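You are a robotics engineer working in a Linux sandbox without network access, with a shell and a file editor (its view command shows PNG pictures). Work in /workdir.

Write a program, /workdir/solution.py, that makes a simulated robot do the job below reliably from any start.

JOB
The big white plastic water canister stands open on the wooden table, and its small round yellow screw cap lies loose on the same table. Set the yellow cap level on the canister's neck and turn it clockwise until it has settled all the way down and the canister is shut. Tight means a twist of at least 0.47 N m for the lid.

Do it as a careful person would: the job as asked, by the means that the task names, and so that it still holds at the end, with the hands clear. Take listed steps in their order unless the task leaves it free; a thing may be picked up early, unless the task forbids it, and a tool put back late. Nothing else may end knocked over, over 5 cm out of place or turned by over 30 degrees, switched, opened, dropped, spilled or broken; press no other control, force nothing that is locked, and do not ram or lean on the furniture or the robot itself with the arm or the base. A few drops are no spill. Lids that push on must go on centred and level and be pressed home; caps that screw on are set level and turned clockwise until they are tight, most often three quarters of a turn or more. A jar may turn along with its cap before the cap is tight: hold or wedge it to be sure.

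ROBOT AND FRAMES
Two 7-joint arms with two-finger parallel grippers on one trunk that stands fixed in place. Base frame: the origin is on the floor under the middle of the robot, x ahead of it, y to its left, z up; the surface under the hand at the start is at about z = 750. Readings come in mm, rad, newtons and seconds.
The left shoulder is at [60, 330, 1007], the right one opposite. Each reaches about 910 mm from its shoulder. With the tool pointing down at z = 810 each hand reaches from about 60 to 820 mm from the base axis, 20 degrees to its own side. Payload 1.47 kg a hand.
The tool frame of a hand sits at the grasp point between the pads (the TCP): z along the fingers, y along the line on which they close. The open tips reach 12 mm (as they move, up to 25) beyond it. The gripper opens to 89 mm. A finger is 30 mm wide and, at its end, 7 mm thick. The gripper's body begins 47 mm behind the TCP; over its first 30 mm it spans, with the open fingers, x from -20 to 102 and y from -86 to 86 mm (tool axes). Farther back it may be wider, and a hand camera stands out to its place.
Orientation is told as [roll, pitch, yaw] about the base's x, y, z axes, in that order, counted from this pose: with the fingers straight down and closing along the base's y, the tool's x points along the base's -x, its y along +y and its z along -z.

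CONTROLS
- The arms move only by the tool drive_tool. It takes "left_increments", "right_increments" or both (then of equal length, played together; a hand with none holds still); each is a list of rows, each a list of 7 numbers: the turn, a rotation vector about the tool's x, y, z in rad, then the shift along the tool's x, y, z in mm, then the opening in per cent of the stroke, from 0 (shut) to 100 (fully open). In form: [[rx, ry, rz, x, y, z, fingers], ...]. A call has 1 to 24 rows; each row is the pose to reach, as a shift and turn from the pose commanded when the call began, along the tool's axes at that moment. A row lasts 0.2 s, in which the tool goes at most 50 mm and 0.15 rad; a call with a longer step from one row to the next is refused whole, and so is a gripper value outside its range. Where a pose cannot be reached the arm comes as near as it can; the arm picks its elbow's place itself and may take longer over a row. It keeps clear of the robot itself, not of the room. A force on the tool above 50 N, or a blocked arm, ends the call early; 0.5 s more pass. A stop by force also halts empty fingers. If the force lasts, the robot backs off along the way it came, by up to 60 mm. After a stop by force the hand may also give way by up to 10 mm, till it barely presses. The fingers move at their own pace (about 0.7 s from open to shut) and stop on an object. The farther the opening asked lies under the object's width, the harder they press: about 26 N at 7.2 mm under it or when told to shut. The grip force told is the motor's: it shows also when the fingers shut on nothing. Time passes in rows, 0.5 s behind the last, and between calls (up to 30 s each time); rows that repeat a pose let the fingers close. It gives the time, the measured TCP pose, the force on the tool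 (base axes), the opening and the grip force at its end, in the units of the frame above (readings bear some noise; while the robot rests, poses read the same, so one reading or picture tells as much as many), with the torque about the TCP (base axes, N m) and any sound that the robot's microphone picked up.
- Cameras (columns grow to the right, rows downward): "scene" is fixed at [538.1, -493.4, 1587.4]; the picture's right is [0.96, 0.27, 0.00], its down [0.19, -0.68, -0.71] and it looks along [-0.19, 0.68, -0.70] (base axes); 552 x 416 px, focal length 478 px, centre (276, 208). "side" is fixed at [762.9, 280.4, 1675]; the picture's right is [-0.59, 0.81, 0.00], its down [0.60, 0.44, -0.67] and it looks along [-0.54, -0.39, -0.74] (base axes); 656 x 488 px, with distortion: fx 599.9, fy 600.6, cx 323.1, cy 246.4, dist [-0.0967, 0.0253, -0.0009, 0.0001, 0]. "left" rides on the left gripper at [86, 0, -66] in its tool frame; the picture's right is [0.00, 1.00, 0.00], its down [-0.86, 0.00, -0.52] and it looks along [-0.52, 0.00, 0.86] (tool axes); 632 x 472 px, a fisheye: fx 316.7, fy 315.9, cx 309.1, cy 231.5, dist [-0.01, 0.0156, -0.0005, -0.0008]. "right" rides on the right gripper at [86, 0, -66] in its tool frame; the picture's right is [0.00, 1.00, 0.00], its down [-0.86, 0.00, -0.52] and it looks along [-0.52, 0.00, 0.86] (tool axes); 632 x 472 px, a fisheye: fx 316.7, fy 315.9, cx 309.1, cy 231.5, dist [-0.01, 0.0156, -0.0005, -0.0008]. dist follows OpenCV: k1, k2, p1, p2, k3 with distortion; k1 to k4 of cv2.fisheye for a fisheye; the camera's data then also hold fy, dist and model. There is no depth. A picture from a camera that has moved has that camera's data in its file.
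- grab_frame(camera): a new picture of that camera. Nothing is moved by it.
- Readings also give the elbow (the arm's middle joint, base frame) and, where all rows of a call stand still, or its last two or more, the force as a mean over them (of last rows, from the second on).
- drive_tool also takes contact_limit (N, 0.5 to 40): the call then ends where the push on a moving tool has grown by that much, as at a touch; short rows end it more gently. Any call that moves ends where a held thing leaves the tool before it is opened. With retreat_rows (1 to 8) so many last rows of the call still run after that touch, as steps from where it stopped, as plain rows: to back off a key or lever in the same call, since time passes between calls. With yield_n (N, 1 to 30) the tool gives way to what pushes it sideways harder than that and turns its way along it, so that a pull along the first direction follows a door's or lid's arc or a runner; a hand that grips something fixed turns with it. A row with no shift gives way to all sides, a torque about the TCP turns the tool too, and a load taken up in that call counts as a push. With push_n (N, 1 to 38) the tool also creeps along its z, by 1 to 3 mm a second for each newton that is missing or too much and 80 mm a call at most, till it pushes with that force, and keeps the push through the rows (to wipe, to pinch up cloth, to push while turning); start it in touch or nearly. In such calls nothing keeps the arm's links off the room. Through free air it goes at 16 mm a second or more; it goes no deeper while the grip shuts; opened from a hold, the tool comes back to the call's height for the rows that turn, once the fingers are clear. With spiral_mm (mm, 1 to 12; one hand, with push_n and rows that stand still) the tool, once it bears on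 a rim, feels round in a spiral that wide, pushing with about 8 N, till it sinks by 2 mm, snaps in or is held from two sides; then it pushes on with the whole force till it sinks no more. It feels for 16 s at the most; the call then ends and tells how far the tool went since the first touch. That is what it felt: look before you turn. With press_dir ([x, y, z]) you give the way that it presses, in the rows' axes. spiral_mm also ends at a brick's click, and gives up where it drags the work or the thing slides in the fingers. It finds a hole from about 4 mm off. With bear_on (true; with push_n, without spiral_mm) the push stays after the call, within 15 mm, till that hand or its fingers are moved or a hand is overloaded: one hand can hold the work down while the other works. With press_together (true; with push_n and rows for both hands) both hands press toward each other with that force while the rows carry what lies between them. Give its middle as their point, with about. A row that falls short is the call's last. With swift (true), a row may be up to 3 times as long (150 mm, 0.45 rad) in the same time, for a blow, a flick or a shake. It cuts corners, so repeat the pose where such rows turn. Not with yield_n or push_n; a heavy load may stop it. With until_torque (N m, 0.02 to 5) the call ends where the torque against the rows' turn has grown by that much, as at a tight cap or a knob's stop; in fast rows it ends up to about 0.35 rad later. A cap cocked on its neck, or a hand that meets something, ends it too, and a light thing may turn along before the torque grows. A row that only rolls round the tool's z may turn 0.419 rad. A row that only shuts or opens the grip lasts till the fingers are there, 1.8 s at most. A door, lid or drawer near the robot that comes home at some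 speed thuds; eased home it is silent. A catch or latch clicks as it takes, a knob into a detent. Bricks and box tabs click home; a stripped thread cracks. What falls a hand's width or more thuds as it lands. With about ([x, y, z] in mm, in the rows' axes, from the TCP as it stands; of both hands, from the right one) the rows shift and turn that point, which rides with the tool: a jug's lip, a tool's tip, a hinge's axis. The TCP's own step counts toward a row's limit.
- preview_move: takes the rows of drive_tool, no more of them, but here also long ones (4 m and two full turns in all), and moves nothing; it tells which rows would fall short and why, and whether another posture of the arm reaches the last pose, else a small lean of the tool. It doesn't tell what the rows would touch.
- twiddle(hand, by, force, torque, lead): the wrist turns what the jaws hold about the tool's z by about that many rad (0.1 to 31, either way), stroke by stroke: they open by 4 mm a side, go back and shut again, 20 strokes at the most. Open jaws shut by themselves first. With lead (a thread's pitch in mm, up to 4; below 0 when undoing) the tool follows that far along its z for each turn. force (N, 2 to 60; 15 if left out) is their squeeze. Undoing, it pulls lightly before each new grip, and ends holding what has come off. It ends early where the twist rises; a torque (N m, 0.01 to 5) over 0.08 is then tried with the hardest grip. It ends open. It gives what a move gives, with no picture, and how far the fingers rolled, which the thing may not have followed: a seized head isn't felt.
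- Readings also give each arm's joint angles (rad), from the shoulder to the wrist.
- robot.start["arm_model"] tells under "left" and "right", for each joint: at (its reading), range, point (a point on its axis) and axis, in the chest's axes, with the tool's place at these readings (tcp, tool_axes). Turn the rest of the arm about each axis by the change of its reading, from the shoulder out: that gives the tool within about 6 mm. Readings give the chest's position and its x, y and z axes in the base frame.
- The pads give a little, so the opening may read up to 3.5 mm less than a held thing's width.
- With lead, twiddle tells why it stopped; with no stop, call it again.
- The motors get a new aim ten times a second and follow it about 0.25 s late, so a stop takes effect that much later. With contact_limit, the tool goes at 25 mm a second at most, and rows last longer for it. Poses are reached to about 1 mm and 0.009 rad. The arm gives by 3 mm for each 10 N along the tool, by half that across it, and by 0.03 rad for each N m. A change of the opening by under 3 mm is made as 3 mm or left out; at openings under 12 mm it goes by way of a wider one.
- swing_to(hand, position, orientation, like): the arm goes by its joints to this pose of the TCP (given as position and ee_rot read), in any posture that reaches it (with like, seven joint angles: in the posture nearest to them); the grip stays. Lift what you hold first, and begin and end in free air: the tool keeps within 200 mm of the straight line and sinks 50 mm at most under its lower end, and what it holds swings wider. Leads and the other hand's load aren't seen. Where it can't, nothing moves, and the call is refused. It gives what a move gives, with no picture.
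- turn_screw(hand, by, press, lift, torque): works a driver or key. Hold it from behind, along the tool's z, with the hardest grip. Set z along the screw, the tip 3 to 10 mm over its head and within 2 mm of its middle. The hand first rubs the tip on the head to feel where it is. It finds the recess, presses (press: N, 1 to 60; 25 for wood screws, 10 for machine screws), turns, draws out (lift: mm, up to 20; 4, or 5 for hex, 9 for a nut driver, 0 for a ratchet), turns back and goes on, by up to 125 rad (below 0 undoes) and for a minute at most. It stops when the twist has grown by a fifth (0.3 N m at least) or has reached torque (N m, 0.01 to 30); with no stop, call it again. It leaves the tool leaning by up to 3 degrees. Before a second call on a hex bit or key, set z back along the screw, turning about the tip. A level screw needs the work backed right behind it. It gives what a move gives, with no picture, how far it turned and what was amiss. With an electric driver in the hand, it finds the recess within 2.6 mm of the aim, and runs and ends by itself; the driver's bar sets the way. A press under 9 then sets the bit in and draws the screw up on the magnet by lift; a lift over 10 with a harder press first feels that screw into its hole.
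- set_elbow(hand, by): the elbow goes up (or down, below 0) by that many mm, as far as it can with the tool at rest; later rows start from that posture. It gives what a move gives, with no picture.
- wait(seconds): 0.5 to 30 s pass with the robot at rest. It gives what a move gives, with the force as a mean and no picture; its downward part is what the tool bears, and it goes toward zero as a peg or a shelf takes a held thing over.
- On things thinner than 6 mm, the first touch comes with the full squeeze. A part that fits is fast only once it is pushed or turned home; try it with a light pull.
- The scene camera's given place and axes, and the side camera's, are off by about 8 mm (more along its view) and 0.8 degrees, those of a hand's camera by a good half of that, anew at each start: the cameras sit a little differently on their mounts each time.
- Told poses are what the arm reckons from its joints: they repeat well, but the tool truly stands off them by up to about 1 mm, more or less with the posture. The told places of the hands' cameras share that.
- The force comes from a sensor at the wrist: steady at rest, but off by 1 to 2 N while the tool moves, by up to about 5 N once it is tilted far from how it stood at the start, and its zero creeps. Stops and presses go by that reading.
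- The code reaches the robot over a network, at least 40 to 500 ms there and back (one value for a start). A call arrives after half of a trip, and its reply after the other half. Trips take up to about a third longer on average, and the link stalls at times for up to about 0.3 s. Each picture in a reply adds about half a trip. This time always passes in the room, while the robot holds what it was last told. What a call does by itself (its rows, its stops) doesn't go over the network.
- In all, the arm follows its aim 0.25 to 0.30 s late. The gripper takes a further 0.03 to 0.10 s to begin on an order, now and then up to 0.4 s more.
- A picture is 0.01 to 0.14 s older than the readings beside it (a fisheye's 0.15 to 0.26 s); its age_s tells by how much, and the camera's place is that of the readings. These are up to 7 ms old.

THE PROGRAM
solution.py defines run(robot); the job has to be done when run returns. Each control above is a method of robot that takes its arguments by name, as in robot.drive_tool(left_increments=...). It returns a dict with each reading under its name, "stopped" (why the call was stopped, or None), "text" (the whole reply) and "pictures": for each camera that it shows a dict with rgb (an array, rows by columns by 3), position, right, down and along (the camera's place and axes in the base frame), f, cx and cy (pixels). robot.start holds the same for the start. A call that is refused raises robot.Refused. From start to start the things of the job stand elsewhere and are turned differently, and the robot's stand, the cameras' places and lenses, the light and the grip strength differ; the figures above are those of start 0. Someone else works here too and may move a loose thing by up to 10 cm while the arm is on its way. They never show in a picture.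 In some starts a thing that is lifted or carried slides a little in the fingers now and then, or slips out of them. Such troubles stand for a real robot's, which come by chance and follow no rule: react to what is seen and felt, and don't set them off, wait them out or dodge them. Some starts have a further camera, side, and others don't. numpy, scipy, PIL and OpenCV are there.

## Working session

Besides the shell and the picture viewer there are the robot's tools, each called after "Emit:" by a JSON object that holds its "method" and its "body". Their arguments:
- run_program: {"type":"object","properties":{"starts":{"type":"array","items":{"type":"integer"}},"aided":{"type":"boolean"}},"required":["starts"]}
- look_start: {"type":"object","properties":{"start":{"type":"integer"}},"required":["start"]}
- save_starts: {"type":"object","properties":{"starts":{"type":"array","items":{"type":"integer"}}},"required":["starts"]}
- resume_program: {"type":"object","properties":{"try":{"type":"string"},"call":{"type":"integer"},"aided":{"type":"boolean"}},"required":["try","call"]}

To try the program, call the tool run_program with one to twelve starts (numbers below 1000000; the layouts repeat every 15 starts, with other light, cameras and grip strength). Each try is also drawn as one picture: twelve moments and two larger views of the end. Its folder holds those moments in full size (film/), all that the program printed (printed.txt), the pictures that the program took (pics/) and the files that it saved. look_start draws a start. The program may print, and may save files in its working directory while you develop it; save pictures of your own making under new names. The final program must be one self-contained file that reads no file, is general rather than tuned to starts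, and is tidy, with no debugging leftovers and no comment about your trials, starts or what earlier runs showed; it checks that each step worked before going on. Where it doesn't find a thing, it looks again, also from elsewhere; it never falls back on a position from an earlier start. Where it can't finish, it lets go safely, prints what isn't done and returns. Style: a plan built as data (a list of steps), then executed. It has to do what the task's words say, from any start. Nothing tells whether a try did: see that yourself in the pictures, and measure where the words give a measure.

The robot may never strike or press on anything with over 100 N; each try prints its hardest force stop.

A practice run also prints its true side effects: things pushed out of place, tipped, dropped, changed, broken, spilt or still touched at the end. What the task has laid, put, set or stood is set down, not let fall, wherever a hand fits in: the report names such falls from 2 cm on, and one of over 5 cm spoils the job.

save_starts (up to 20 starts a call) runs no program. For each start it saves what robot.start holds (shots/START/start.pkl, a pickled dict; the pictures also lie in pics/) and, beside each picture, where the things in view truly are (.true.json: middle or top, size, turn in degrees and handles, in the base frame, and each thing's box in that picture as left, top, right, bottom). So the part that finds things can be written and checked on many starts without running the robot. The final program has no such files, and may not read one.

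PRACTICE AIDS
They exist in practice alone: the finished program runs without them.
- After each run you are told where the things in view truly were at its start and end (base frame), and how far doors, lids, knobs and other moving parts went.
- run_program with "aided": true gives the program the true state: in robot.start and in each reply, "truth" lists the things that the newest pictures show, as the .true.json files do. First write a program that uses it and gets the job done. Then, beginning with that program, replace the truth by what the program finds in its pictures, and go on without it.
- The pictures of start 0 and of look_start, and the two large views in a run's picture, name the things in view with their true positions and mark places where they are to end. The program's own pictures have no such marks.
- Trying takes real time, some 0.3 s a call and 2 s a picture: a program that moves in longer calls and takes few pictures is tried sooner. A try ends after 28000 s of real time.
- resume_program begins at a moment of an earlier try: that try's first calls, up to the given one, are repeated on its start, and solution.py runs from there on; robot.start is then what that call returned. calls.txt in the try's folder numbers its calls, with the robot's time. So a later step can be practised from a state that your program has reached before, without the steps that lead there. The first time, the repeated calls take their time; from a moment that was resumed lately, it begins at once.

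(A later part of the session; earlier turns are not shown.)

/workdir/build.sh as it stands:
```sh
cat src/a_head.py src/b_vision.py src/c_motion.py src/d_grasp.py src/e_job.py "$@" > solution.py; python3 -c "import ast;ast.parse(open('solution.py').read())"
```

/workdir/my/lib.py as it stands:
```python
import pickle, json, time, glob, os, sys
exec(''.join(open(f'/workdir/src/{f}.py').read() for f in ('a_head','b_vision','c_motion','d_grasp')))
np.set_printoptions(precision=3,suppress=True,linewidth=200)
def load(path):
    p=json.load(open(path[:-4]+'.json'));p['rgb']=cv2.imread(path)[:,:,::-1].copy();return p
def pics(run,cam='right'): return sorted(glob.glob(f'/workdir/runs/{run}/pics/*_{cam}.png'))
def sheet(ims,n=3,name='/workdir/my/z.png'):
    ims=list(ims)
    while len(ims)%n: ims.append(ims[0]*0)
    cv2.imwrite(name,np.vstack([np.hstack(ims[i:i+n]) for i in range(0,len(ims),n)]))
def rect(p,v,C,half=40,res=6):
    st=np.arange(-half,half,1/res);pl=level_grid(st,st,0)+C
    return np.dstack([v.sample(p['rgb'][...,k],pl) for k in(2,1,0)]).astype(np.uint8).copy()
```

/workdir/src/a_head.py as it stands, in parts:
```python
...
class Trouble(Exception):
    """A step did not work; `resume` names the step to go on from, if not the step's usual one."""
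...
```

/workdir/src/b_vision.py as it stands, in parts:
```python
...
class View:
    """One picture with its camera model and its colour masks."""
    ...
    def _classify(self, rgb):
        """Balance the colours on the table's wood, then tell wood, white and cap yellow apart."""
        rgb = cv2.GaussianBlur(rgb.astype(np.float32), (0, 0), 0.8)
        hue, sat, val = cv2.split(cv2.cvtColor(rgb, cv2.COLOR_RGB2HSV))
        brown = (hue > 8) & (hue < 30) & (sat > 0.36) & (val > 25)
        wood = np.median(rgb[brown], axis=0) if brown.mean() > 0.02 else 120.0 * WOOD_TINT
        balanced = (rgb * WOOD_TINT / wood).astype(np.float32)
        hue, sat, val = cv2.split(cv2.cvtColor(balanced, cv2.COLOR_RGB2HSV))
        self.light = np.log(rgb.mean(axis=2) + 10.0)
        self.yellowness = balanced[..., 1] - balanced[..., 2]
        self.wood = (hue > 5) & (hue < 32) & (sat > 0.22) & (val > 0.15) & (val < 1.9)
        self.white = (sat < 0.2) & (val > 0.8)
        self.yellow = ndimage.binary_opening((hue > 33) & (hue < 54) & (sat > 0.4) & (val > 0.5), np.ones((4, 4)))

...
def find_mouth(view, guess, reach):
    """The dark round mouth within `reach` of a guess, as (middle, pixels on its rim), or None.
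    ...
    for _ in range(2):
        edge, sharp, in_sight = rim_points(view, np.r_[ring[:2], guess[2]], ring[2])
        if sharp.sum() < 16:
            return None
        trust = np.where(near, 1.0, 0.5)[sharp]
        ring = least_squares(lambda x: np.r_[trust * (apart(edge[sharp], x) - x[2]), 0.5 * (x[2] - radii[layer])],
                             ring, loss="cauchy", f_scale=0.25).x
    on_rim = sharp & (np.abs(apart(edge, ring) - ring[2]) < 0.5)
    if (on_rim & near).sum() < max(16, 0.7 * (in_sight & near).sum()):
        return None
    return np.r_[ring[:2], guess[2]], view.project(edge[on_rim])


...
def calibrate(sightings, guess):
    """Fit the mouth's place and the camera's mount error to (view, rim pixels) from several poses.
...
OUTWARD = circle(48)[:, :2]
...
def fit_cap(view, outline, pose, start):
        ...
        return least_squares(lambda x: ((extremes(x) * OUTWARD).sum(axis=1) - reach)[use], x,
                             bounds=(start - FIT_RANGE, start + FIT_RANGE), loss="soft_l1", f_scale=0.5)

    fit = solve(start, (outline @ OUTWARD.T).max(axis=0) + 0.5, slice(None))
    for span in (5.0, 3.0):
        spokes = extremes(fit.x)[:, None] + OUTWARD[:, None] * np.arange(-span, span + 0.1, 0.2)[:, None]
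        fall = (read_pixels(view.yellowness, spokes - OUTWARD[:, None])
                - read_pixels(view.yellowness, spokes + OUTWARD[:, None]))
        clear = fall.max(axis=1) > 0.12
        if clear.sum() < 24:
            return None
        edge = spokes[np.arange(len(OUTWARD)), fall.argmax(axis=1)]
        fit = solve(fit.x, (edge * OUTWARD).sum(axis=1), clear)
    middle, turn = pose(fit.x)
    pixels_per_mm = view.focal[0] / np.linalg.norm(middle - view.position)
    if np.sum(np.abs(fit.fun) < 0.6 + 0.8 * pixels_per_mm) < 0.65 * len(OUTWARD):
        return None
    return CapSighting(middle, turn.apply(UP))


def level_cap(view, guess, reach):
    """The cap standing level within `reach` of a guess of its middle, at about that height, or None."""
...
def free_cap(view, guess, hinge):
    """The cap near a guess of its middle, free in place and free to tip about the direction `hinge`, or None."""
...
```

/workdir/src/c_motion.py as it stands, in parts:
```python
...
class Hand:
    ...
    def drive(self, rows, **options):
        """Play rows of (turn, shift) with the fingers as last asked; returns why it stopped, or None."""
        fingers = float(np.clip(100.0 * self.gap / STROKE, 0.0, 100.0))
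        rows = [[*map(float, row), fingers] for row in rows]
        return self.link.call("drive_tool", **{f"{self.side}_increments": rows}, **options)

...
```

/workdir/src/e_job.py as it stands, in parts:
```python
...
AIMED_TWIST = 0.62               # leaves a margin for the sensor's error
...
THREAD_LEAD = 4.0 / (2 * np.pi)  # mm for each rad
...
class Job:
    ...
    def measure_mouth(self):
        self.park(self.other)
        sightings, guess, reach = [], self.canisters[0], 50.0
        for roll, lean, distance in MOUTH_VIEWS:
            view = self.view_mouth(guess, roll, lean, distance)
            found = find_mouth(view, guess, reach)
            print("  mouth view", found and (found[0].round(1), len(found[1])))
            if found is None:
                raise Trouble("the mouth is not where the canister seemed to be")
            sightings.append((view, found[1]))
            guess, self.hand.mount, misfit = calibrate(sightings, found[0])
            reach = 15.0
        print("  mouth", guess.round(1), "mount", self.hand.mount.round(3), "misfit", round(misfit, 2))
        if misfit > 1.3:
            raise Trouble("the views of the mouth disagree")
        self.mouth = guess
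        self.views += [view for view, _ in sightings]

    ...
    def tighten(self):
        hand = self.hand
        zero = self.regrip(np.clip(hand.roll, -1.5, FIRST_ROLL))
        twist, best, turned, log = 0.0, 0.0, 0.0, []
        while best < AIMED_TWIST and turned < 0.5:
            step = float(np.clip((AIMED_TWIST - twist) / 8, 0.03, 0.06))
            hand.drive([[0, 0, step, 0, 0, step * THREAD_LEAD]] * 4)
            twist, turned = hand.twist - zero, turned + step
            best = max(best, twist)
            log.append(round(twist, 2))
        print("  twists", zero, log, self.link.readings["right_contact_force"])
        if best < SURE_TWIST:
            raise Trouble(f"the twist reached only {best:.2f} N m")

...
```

Emit:
{"method": "run_program", "body": {"starts": [0,5,31]}}

```text
start 0: the program ran to its end; ended at 110 s after 58 calls; force stops 0; side effects: none; picture: runs/012_start0/film.png
truly, at the start (base frame, mm): deionised water jug middle [493.0, 84.0, 884.0], turned 61.0 degrees
truly, at the end (base frame, mm): deionised water jug middle [492.0, 83.0, 884.0], turned 47.0 degrees; lid middle [492.0, 83.0, 1011.0], turned 109.0 degrees
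  mouth view (array([ 486.8,   83.1, 1005.7]), 70)
  mouth view (array([ 488.8,   88.5, 1005.7]), 64)
  mouth view (array([ 491.6,   83.8, 1006. ]), 62)
  mouth view (array([ 491.6,   84.1, 1006.3]), 67)
  mouth view (array([ 491.8,   84.3, 1007.2]), 34)
  mouth [ 492.    84.1 1007.2] mount [ 1.319 -2.11   0.72   0.011  0.006  0.003] misfit 0.32
  cap [ 510.5 -118.9  762.3] Grasp(position=array([ 510.50414851, -118.92424828,  778.70477926]), roll=np.float64(0.7500000000000004), lean=0.0)
  cap seen [ 509.1 -119.6  762.3]
  cap seen [ 508.8 -119.9  762.3]
  held CapSighting(middle=array([ 507.43916074, -119.67731765,  762.25477926]), axis=array([0., 0., 1.])) CapSighting(middle=array([ 507.5552381 , -119.41349984,  762.6362928 ]), axis=array([-0.00946896, -0.02355136,  0.99967778])) [ 508.5 -119.8  778.7] 26.3
  in hand [ 1.   0.  15.8] [-0.2 -0.9 16.5] 1.3 mouth (array([ 492.1,   84.2, 1007.2]), 37)
  seated True [ 492.6   83.8 1030.9] 15.1 [0.4, 0.8, 0.4]
  regrip CapSighting(middle=array([ 491.68794038,   84.23979149, 1015.13330099]), axis=array([0., 0., 1.])) CapSighting(middle=array([ 491.41717938,   84.23062621, 1015.60924581]), axis=array([2.90115973e-02, 8.13177474e-04, 9.99578744e-01]))
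    [ 492.4   84.  1031.6] 47.3 [1.0, 1.0, 0.6] 25.3
  stroke 2.4 [ 493.1   84.2 1030. ] [2.6, 0.8, 4.4] 0.03 None
  stroke 4.38 [ 493.    83.2 1028.7] [-0.1, 0.6, 1.2] -0.36 stopped in row 22 (right hand): the torque grew by the amount asked; the commanded pose is now the measured one
  regrip CapSighting(middle=array([ 491.71795381,   84.2226213 , 1012.23330099]), axis=array([0., 0., 1.])) CapSighting(middle=array([ 491.8126151 ,   84.12472838, 1012.38660739]), axis=array([ 0.00290739, -0.00262604,  0.99999233]))
    [ 492.4   84.3 1028.9] 47.3 [2.4, 2.1, 0.2] 25.9
  twists 0.0 [0.35, 0.34, 0.44, 0.51, 0.52, 0.42, 0.5, 0.47, 0.44, 0.46, 0.55, 0.54, 0.46, 0.57, 0.5, 0.49] [-0.8, -1.0, 0.2]
  end CapSighting(middle=array([ 490.5755822 ,   83.03623309, 1012.23330099]), axis=array([0., 0., 1.])) CapSighting(middle=array([ 490.54871599,   83.31624815, 1005.12319978]), axis=array([ 0.13124092, -0.40172296,  0.90630816])) [ 492.0340135    84.06685452 1012.23330099]

start 5: the program ran to its end; ended at 58 s after 25 calls; force stops 0; side effects: water can/cap is still touched; picture: runs/012_start5/film.png
truly, at the start (base frame, mm): deionised water jug middle [456.0, 142.0, 884.0], turned -180.0 degrees
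truly, at the end (base frame, mm): deionised water jug middle [456.0, 142.0, 884.0], turned -180.0 degrees; lid middle [459.0, 30.0, 761.0], turned -90.0 degrees; microfibre cloth middle [670.0, -47.0, 762.0], its own corners [[602.0, -101.0, 757.0], [682.0, 15.0, 768.0], [786.0, -24.0, 752.0], [646.0, 41.0, 768.0]], 44% lying open; laced sneaker middle [582.0, -193.0, 805.0], turned 6.0 degrees; shoe stacker middle [591.0, -195.0, 824.0], turned -92.0 degrees; horsehair brush middle [748.0, 130.0, 771.0], turned -44.0 degrees; unlaced sneaker middle [681.0, 314.0, 814.0], turned 112.0 degrees; tin lid middle [530.0, -385.0, 767.0], turned -80.0 degrees; polish tin middle [530.0, -385.0, 759.0], turned -80.0 degrees; foam polishing pad middle [625.0, -365.0, 764.0]
  mouth view (array([ 456.3,  143.1, 1005.7]), 63)
  mouth view (array([ 455.5,  141.4, 1006.7]), 69)
  mouth view (array([ 454.9,  143.1, 1006.8]), 57)
  mouth view (array([ 455.4,  142.6, 1006.5]), 46)
  mouth view (array([ 455.6,  142.9, 1006.3]), 48)
  mouth [ 455.2  143.2 1006.5] mount [-2.253e+00  1.222e+00  8.315e+00  6.000e-03  5.000e-03 -5.000e-03] misfit 0.4
  cap [460.5  31.3 761.5] Grasp(position=array([460.87486796,  23.97415361, 781.66668511]), roll=np.float64(-2.25), lean=0.35)
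  cap seen [459.1  31.1 761.5]
  cap seen [459.   31.5 761.5]
  held None None [459.6  24.  781.2] 27.8
TROUBLE pick_cap the cap does not sit well between the fingers .2
right_finger_force: 27.8
right_joint angles: [0.169, 0.463, 0.499, 2.175, 0.232, 0.374, 1.925]
right_elbow: [224.9, -276.3, 1249.0]
right joints allow a turn about the tool's z of: [1.396, -5.934]
chest position: [-0.1, -0.1, 1007.0]
chest axes: [[1.0, 0.0, 0.0], [0.0, 1.0, 0.0], [0.0, 0.0, 1.0]]

start 31: the program ran to its end; ended at 11 s after 8 calls; force stops 0; side effects: none; picture: runs/012_start31/film.png
truly, at the start (base frame, mm): deionised water jug middle [498.0, 49.0, 884.0], turned -94.0 degrees
truly, at the end (base frame, mm): deionised water jug middle [498.0, 49.0, 884.0], turned -94.0 degrees; lid middle [460.0, -120.0, 761.0], turned -90.0 degrees; unlaced sneaker middle [681.0, 164.0, 814.0], turned 112.0 degrees
  mouth view (array([ 501.1,   49.5, 1005.7]), 58)
  mouth view None
TROUBLE measure_mouth the mouth is not where the canister seemed to be .8
right_finger_force: 0.0
right_joint angles: [1.011, 0.279, -0.145, 1.278, -0.251, 1.508, 1.302]
right_elbow: [135.9, -224.0, 1274.0]
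right joints allow a turn about the tool's z of: [1.745, -4.363]
chest position: [0.1, -0.0, 1006.9]
chest axes: [[1.0, 0.0, 0.0], [0.0, 1.0, 0.0], [0.0, 0.0, 1.0]]
```

View /workdir/runs/012_start0/film.png

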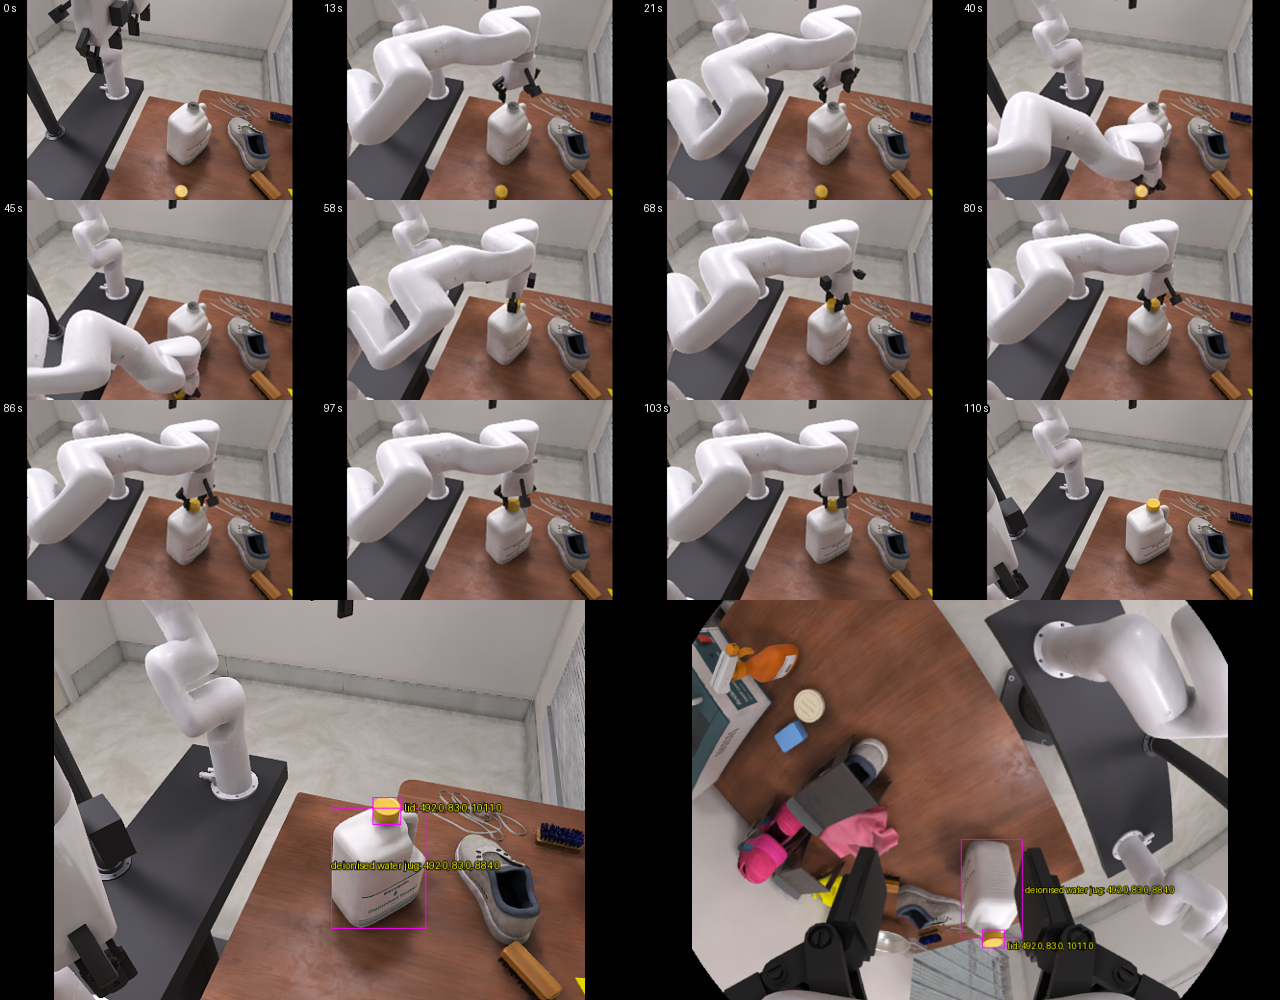

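```bash
cd /workdir && ls runs/012_start0/pics runs/012_start5/pics runs/012_start31/pics runs/012_start0/film; cat runs/012_start0/calls.txt | cut -c1-160; python3 -c "
import json;print(json.load(open('shots/0/pics/000_right.true.json')))"
```

```text
runs/012_start0/film:
00_0s.png
01_13s.png
02_21s.png
03_40s.png
04_45s.png
05_58s.png
06_68s.png
07_80s.png
08_86s.png
09_97s.png
10_103s.png
11_110s.png

runs/012_start0/pics:
000_left.json
000_left.png
000_right.json
000_right.png
000_scene.json
000_scene.png
000_side.json
000_side.png
004_right.json
004_right.png
006_right.json
006_right.png
009_right.json
009_right.png
011_right.json
011_right.png
014_right.json
014_right.png
018_right.json
018_right.png
022_right.json
022_right.png
024_right.json
024_right.png
027_right.json
027_right.png
031_right.json
031_right.png
037_right.json
037_right.png
046_right.json
046_right.png
072_right.json
072_right.png

runs/012_start31/pics:
000_left.json
000_left.png
000_right.json
000_right.png
000_scene.json
000_scene.png
000_side.json
000_side.png
004_right.json
004_right.png
006_right.json
006_right.png
007_right.json
007_right.png
008_left.json
008_left.png
009_scene.json
009_scene.png

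runs/012_start5/pics:
000_left.json
000_left.png
000_right.json
000_right.png
000_scene.json
000_scene.png
000_side.json
000_side.png
004_right.json
004_right.png
006_right.json
006_right.png
009_right.json
009_right.png
011_right.json
011_right.png
014_right.json
014_right.png
018_right.json
018_right.png
024_right.json
024_right.png
027_right.json
027_right.png
029_right.json
029_right.png
030_right.json
030_right.png
031_left.json
031_left.png
032_scene.json
032_scene.png
1 3.0 s drive_tool
2 7.8 s drive_tool
3 7.9 s grab_frame
4 10.9 s drive_tool
5 11.0 s grab_frame
6 13.2 s drive_tool
7 13.3 s grab_frame
8 17.1 s drive_tool
9 17.2 s grab_frame
10 21.0 s drive_tool
11 21.1 s grab_frame
12 22.5 s drive_tool
13 26.6 s drive_tool
14 26.7 s grab_frame
15 29.2 s drive_tool
16 39.6 s drive_tool
17 39.7 s grab_frame
18 43.2 s drive_tool
19 43.3 s grab_frame
20 45.0 s drive_tool
21 45.1 s grab_frame
22 48.2 s drive_tool
23 52.5 s drive_tool
24 52.6 s grab_frame
25 54.0 s drive_tool
26 57.3 s drive_tool
27 58.3 s drive_tool
28 59.6 s drive_tool
29 59.7 s grab_frame
30 61.2 s drive_tool
31 63.0 s drive_tool
32 68.5 s drive_tool
33 73.3 s drive_tool
34 74.4 s drive_tool
35 76.2 s drive_tool
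36 76.3 s grab_frame
37 77.9 s drive_tool
38 79.7 s drive_tool
39 81.2 s drive_tool
40 82.7 s drive_tool
41 84.1 s drive_tool
42 85.5 s drive_tool
43 87.0 s drive_tool
44 88.4 s drive_tool
45 89.9 s drive_tool
46 91.3 s drive_tool
47 92.8 s drive_tool
48 94.2 s drive_tool
49 95.7 s drive_tool
50 97.1 s drive_tool
51 98.6 s drive_tool
52 100.0 s drive_tool
53 101.5 s drive_tool
54 102.9 s drive_tool
55 104.0 s drive_tool
56 105.5 s drive_tool
57 105.5 s grab_frame
58 110.3 s drive_tool
{'time_s': 0.0, 'things': [{'name': 'deionised water jug', 'centre': [493.0, 84.0, 884.0], 'size': [170.0, 118.0, 268.0], 'yaw': 61.0, 'tilt': 0, 'foot_top_z': [750.0, 1018.0], 'handles': [[527.0, 145.0, 921.0]], 'box': [353, 163, 455, 282]}]}
```

```bash
cd /workdir && cat > my/t10.py <<'E'
exec(open('my/lib.py').read())
fs=['runs/012_start5/pics/027_right.png','runs/012_start5/pics/029_right.png','runs/012_start31/pics/004_right.png','runs/012_start31/pics/006_right.png','runs/012_start0/pics/072_right.png','runs/012_start0/pics/031_right.png']
sheet([cv2.imread(f) for f in fs],3)
E
python3 my/t10.py
```

```text
(no output)
```

View /workdir/my/z.png

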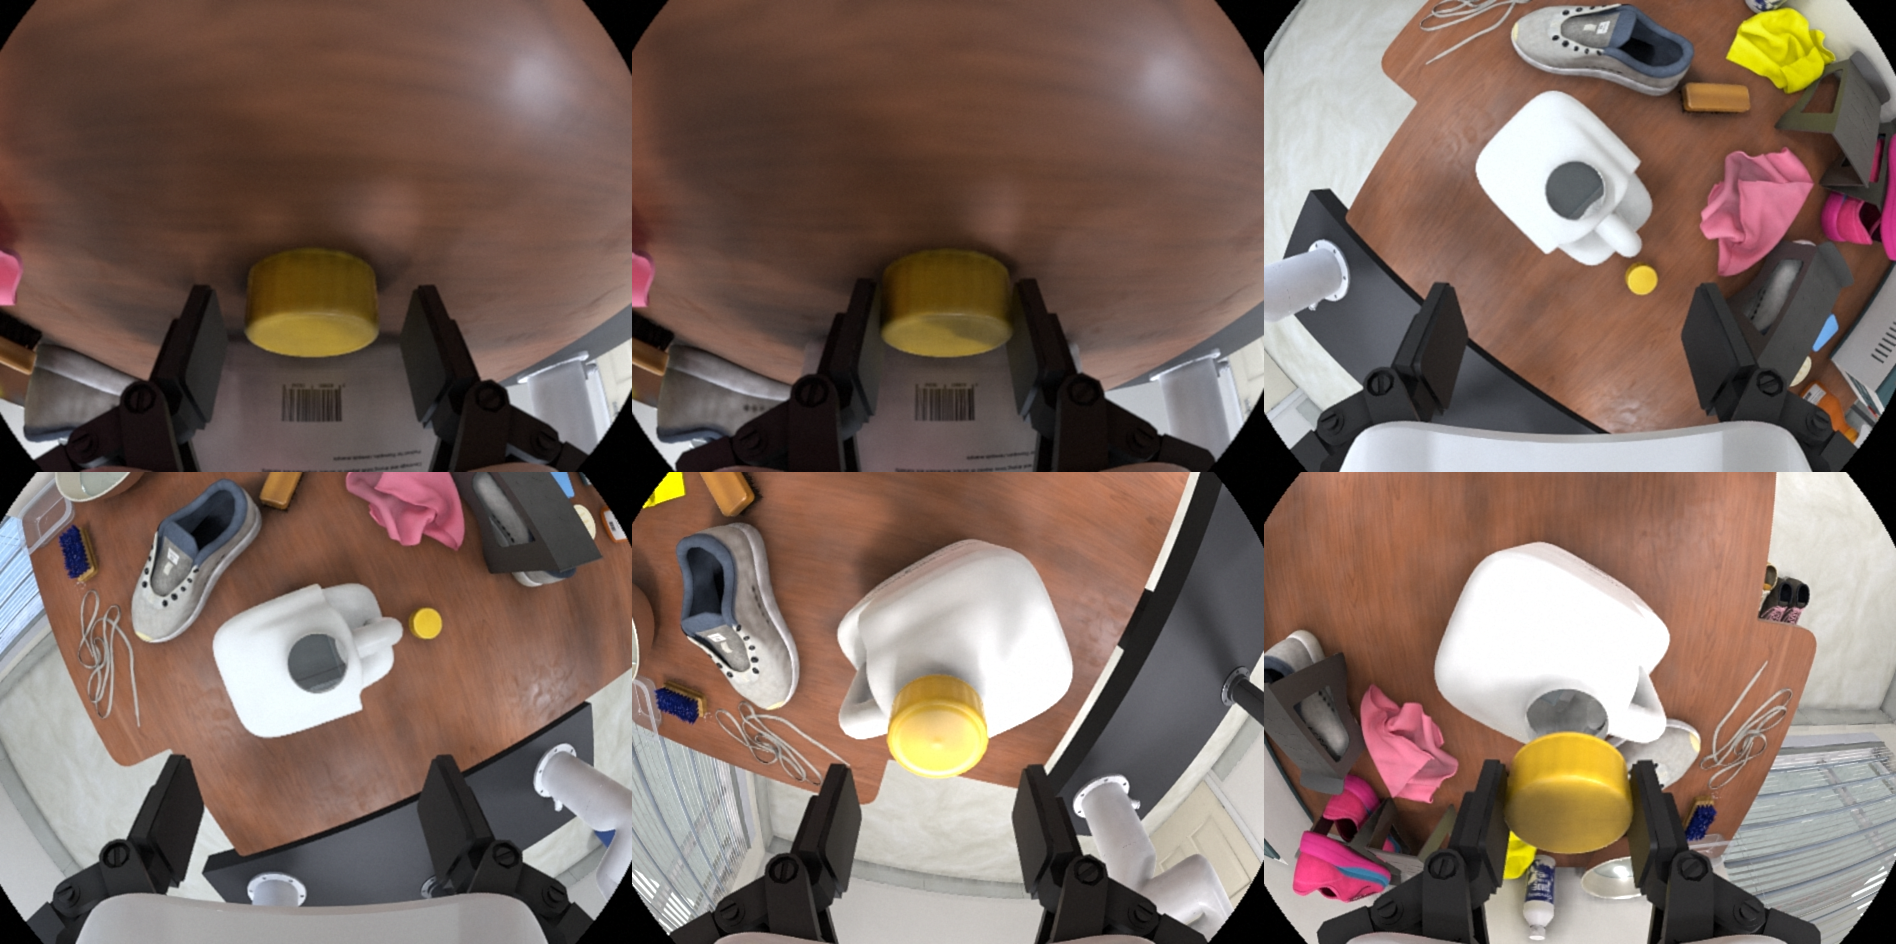

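```bash
cd /workdir && cat > my/t10.py <<'E'
exec(open('my/lib.py').read())
C=np.array([501.1,49.5,1005.7])
v1=View(load('runs/012_start31/pics/004_right.png'));r=find_mouth(v1,C,50);print(r[0])
g,m,e=calibrate([(v1,r[1])],r[0]);print(g,m,e)
p=load('runs/012_start31/pics/006_right.png')
v=View(p,m)
for reach in (15,30): r=find_mouth(v,g,reach);print(r and (r[0],len(r[1])))
ims=[rect(p,v,g,40,6)]
for rad in (20,20.5,21,21.5):
  pass
p5=load('runs/012_start5/pics/029_right.png');v5=View(p5)
print(p5['rgb'][285,310],p5['rgb'][285,260],p5['rgb'][330,310],p5['rgb'][200,310],p5['rgb'][245,310],p5['rgb'][320,235])
ims.append(cv2.resize(cv2.cvtColor((v5.yellow*255).astype(np.uint8),cv2.COLOR_GRAY2BGR)[200:400,210:410],(480,480)))
ims.append(cv2.resize(cv2.cvtColor(np.clip(v5.yellowness*400,0,255).astype(np.uint8),cv2.COLOR_GRAY2BGR)[200:400,210:410],(480,480)))
ims.append(cv2.resize(np.clip(p5['rgb'][200:400,210:410,::-1]*2.,0,255).astype(np.uint8),(480,480)))
sheet(ims,4)
E
python3 my/t10.py
```

```text
[ 501.072   49.461 1005.7  ]
[ 501.55    49.812 1004.212] [-0.009  0.374 -8.02  -0.    -0.    -0.   ] 0.1462979266912895
None
None
[89 63  7] [57 34  7] [133 109  47] [75 49 36] [51 33 20] [25 21 17]
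```

View /workdir/my/z.png

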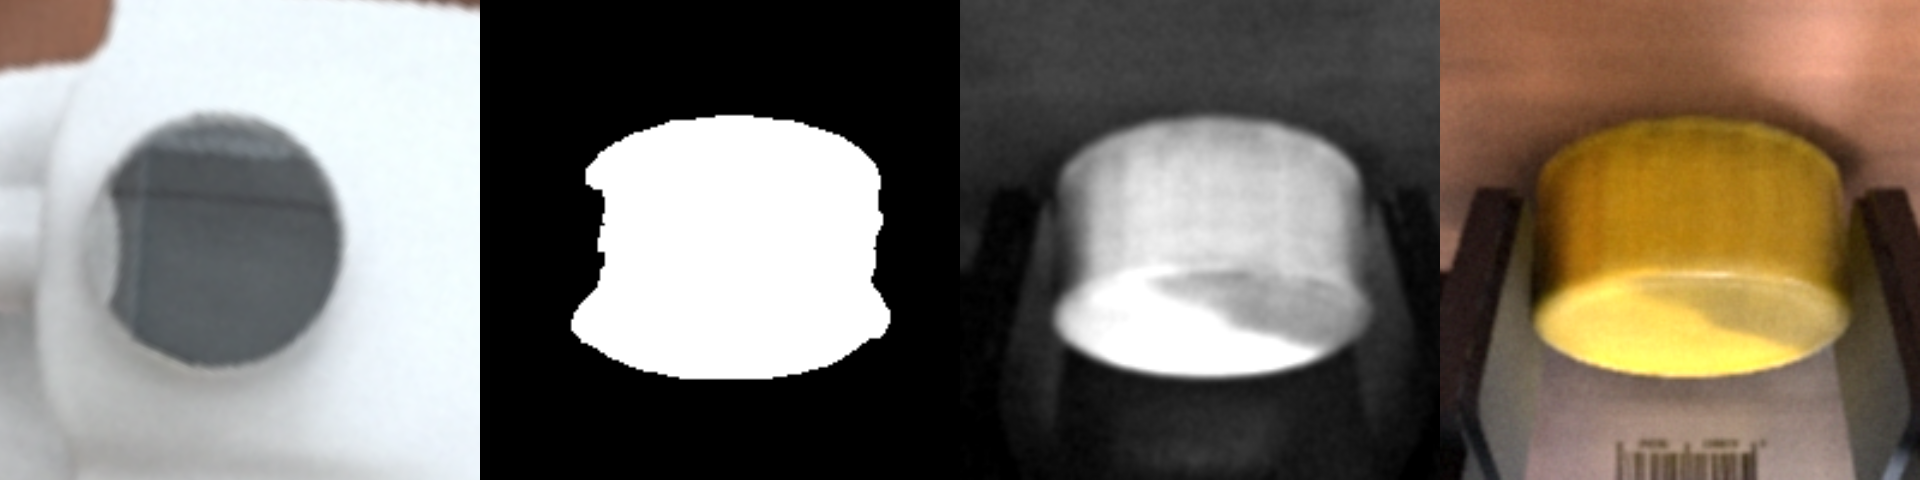

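```bash
cd /workdir && python3 - <<'E'
s=open('src/b_vision.py').read()
s=s.replace("""    if (on_rim & near).sum() < max(16, 0.7 * (in_sight & near).sum()):
        return None""","""    if on_rim.sum() < 20 or max(on_rim[in_sight].mean(), on_rim[in_sight & near].mean()) < 0.6:
        return None""")
s=s.replace("< 0.65 * len(OUTWARD)","< 0.5 * len(OUTWARD)")
s=s.replace("self.yellowness = balanced[..., 1] - balanced[..., 2]","self.yellowness = (balanced[..., 1] - balanced[..., 2]) / (balanced[..., 1] + 0.4)")
s=s.replace("clear = fall.max(axis=1) > 0.12","clear = fall.max(axis=1) > 0.07")
open('src/b_vision.py','w').write(s)
s=open('src/e_job.py').read()
s=s.replace("""            if found is None:
                raise Trouble("the mouth is not where the canister seemed to be")
""","""            if found is None and not sightings:
                raise Trouble("the mouth is not where the canister seemed to be")
            if found is None:
                continue
""")
s=s.replace("hand.drive([[0, 0, step, 0, 0, step * THREAD_LEAD]] * 4)","hand.drive([[0, 0, step, 0, 0, 0]] * 4, push_n=8.0)")
s=s.replace("while best < AIMED_TWIST and turned < 0.5:","while turned < 0.55:")
s=s.replace("log.append(round(twist, 2))","log.append((round(twist, 2), self.link.readings['right_contact_force'][2]))")
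open('src/e_job.py','w').write(s)
E
sh build.sh; cat > my/t10.py <<'E'
exec(open('my/lib.py').read())
C=np.array([501.1,49.5,1005.7])
v=View(load('runs/012_start31/pics/006_right.png'))
r=find_mouth(v,C,15);print(r and (r[0],len(r[1])))
m=np.array([-2.253,1.222,8.315,.006,.005,-.005])
for f in ('024','027','029'):
    v=View(load(f'runs/012_start5/pics/{f}_right.png'),m);g=np.array([459,31.5,761.5])
    print(level_cap(v,g,8),free_cap(v,g,v.told_axes[:,0]))
E
python3 my/t10.py
```

```text
(array([ 502.901,   46.944, 1005.7  ]), 27)
CapSighting(middle=array([459.089,  31.084, 761.5  ]), axis=array([0., 0., 1.])) CapSighting(middle=array([459.327,  28.677, 764.915]), axis=array([-0.   ,  0.002,  1.   ]))
CapSighting(middle=array([459.086,  31.285, 761.5  ]), axis=array([0., 0., 1.])) CapSighting(middle=array([459.207,  30.186, 762.302]), axis=array([-0.   ,  0.002,  1.   ]))
CapSighting(middle=array([458.467,  31.222, 761.5  ]), axis=array([0., 0., 1.])) CapSighting(middle=array([458.468,  30.43 , 762.057]), axis=array([-0.  ,  0.01,  1.  ]))
```

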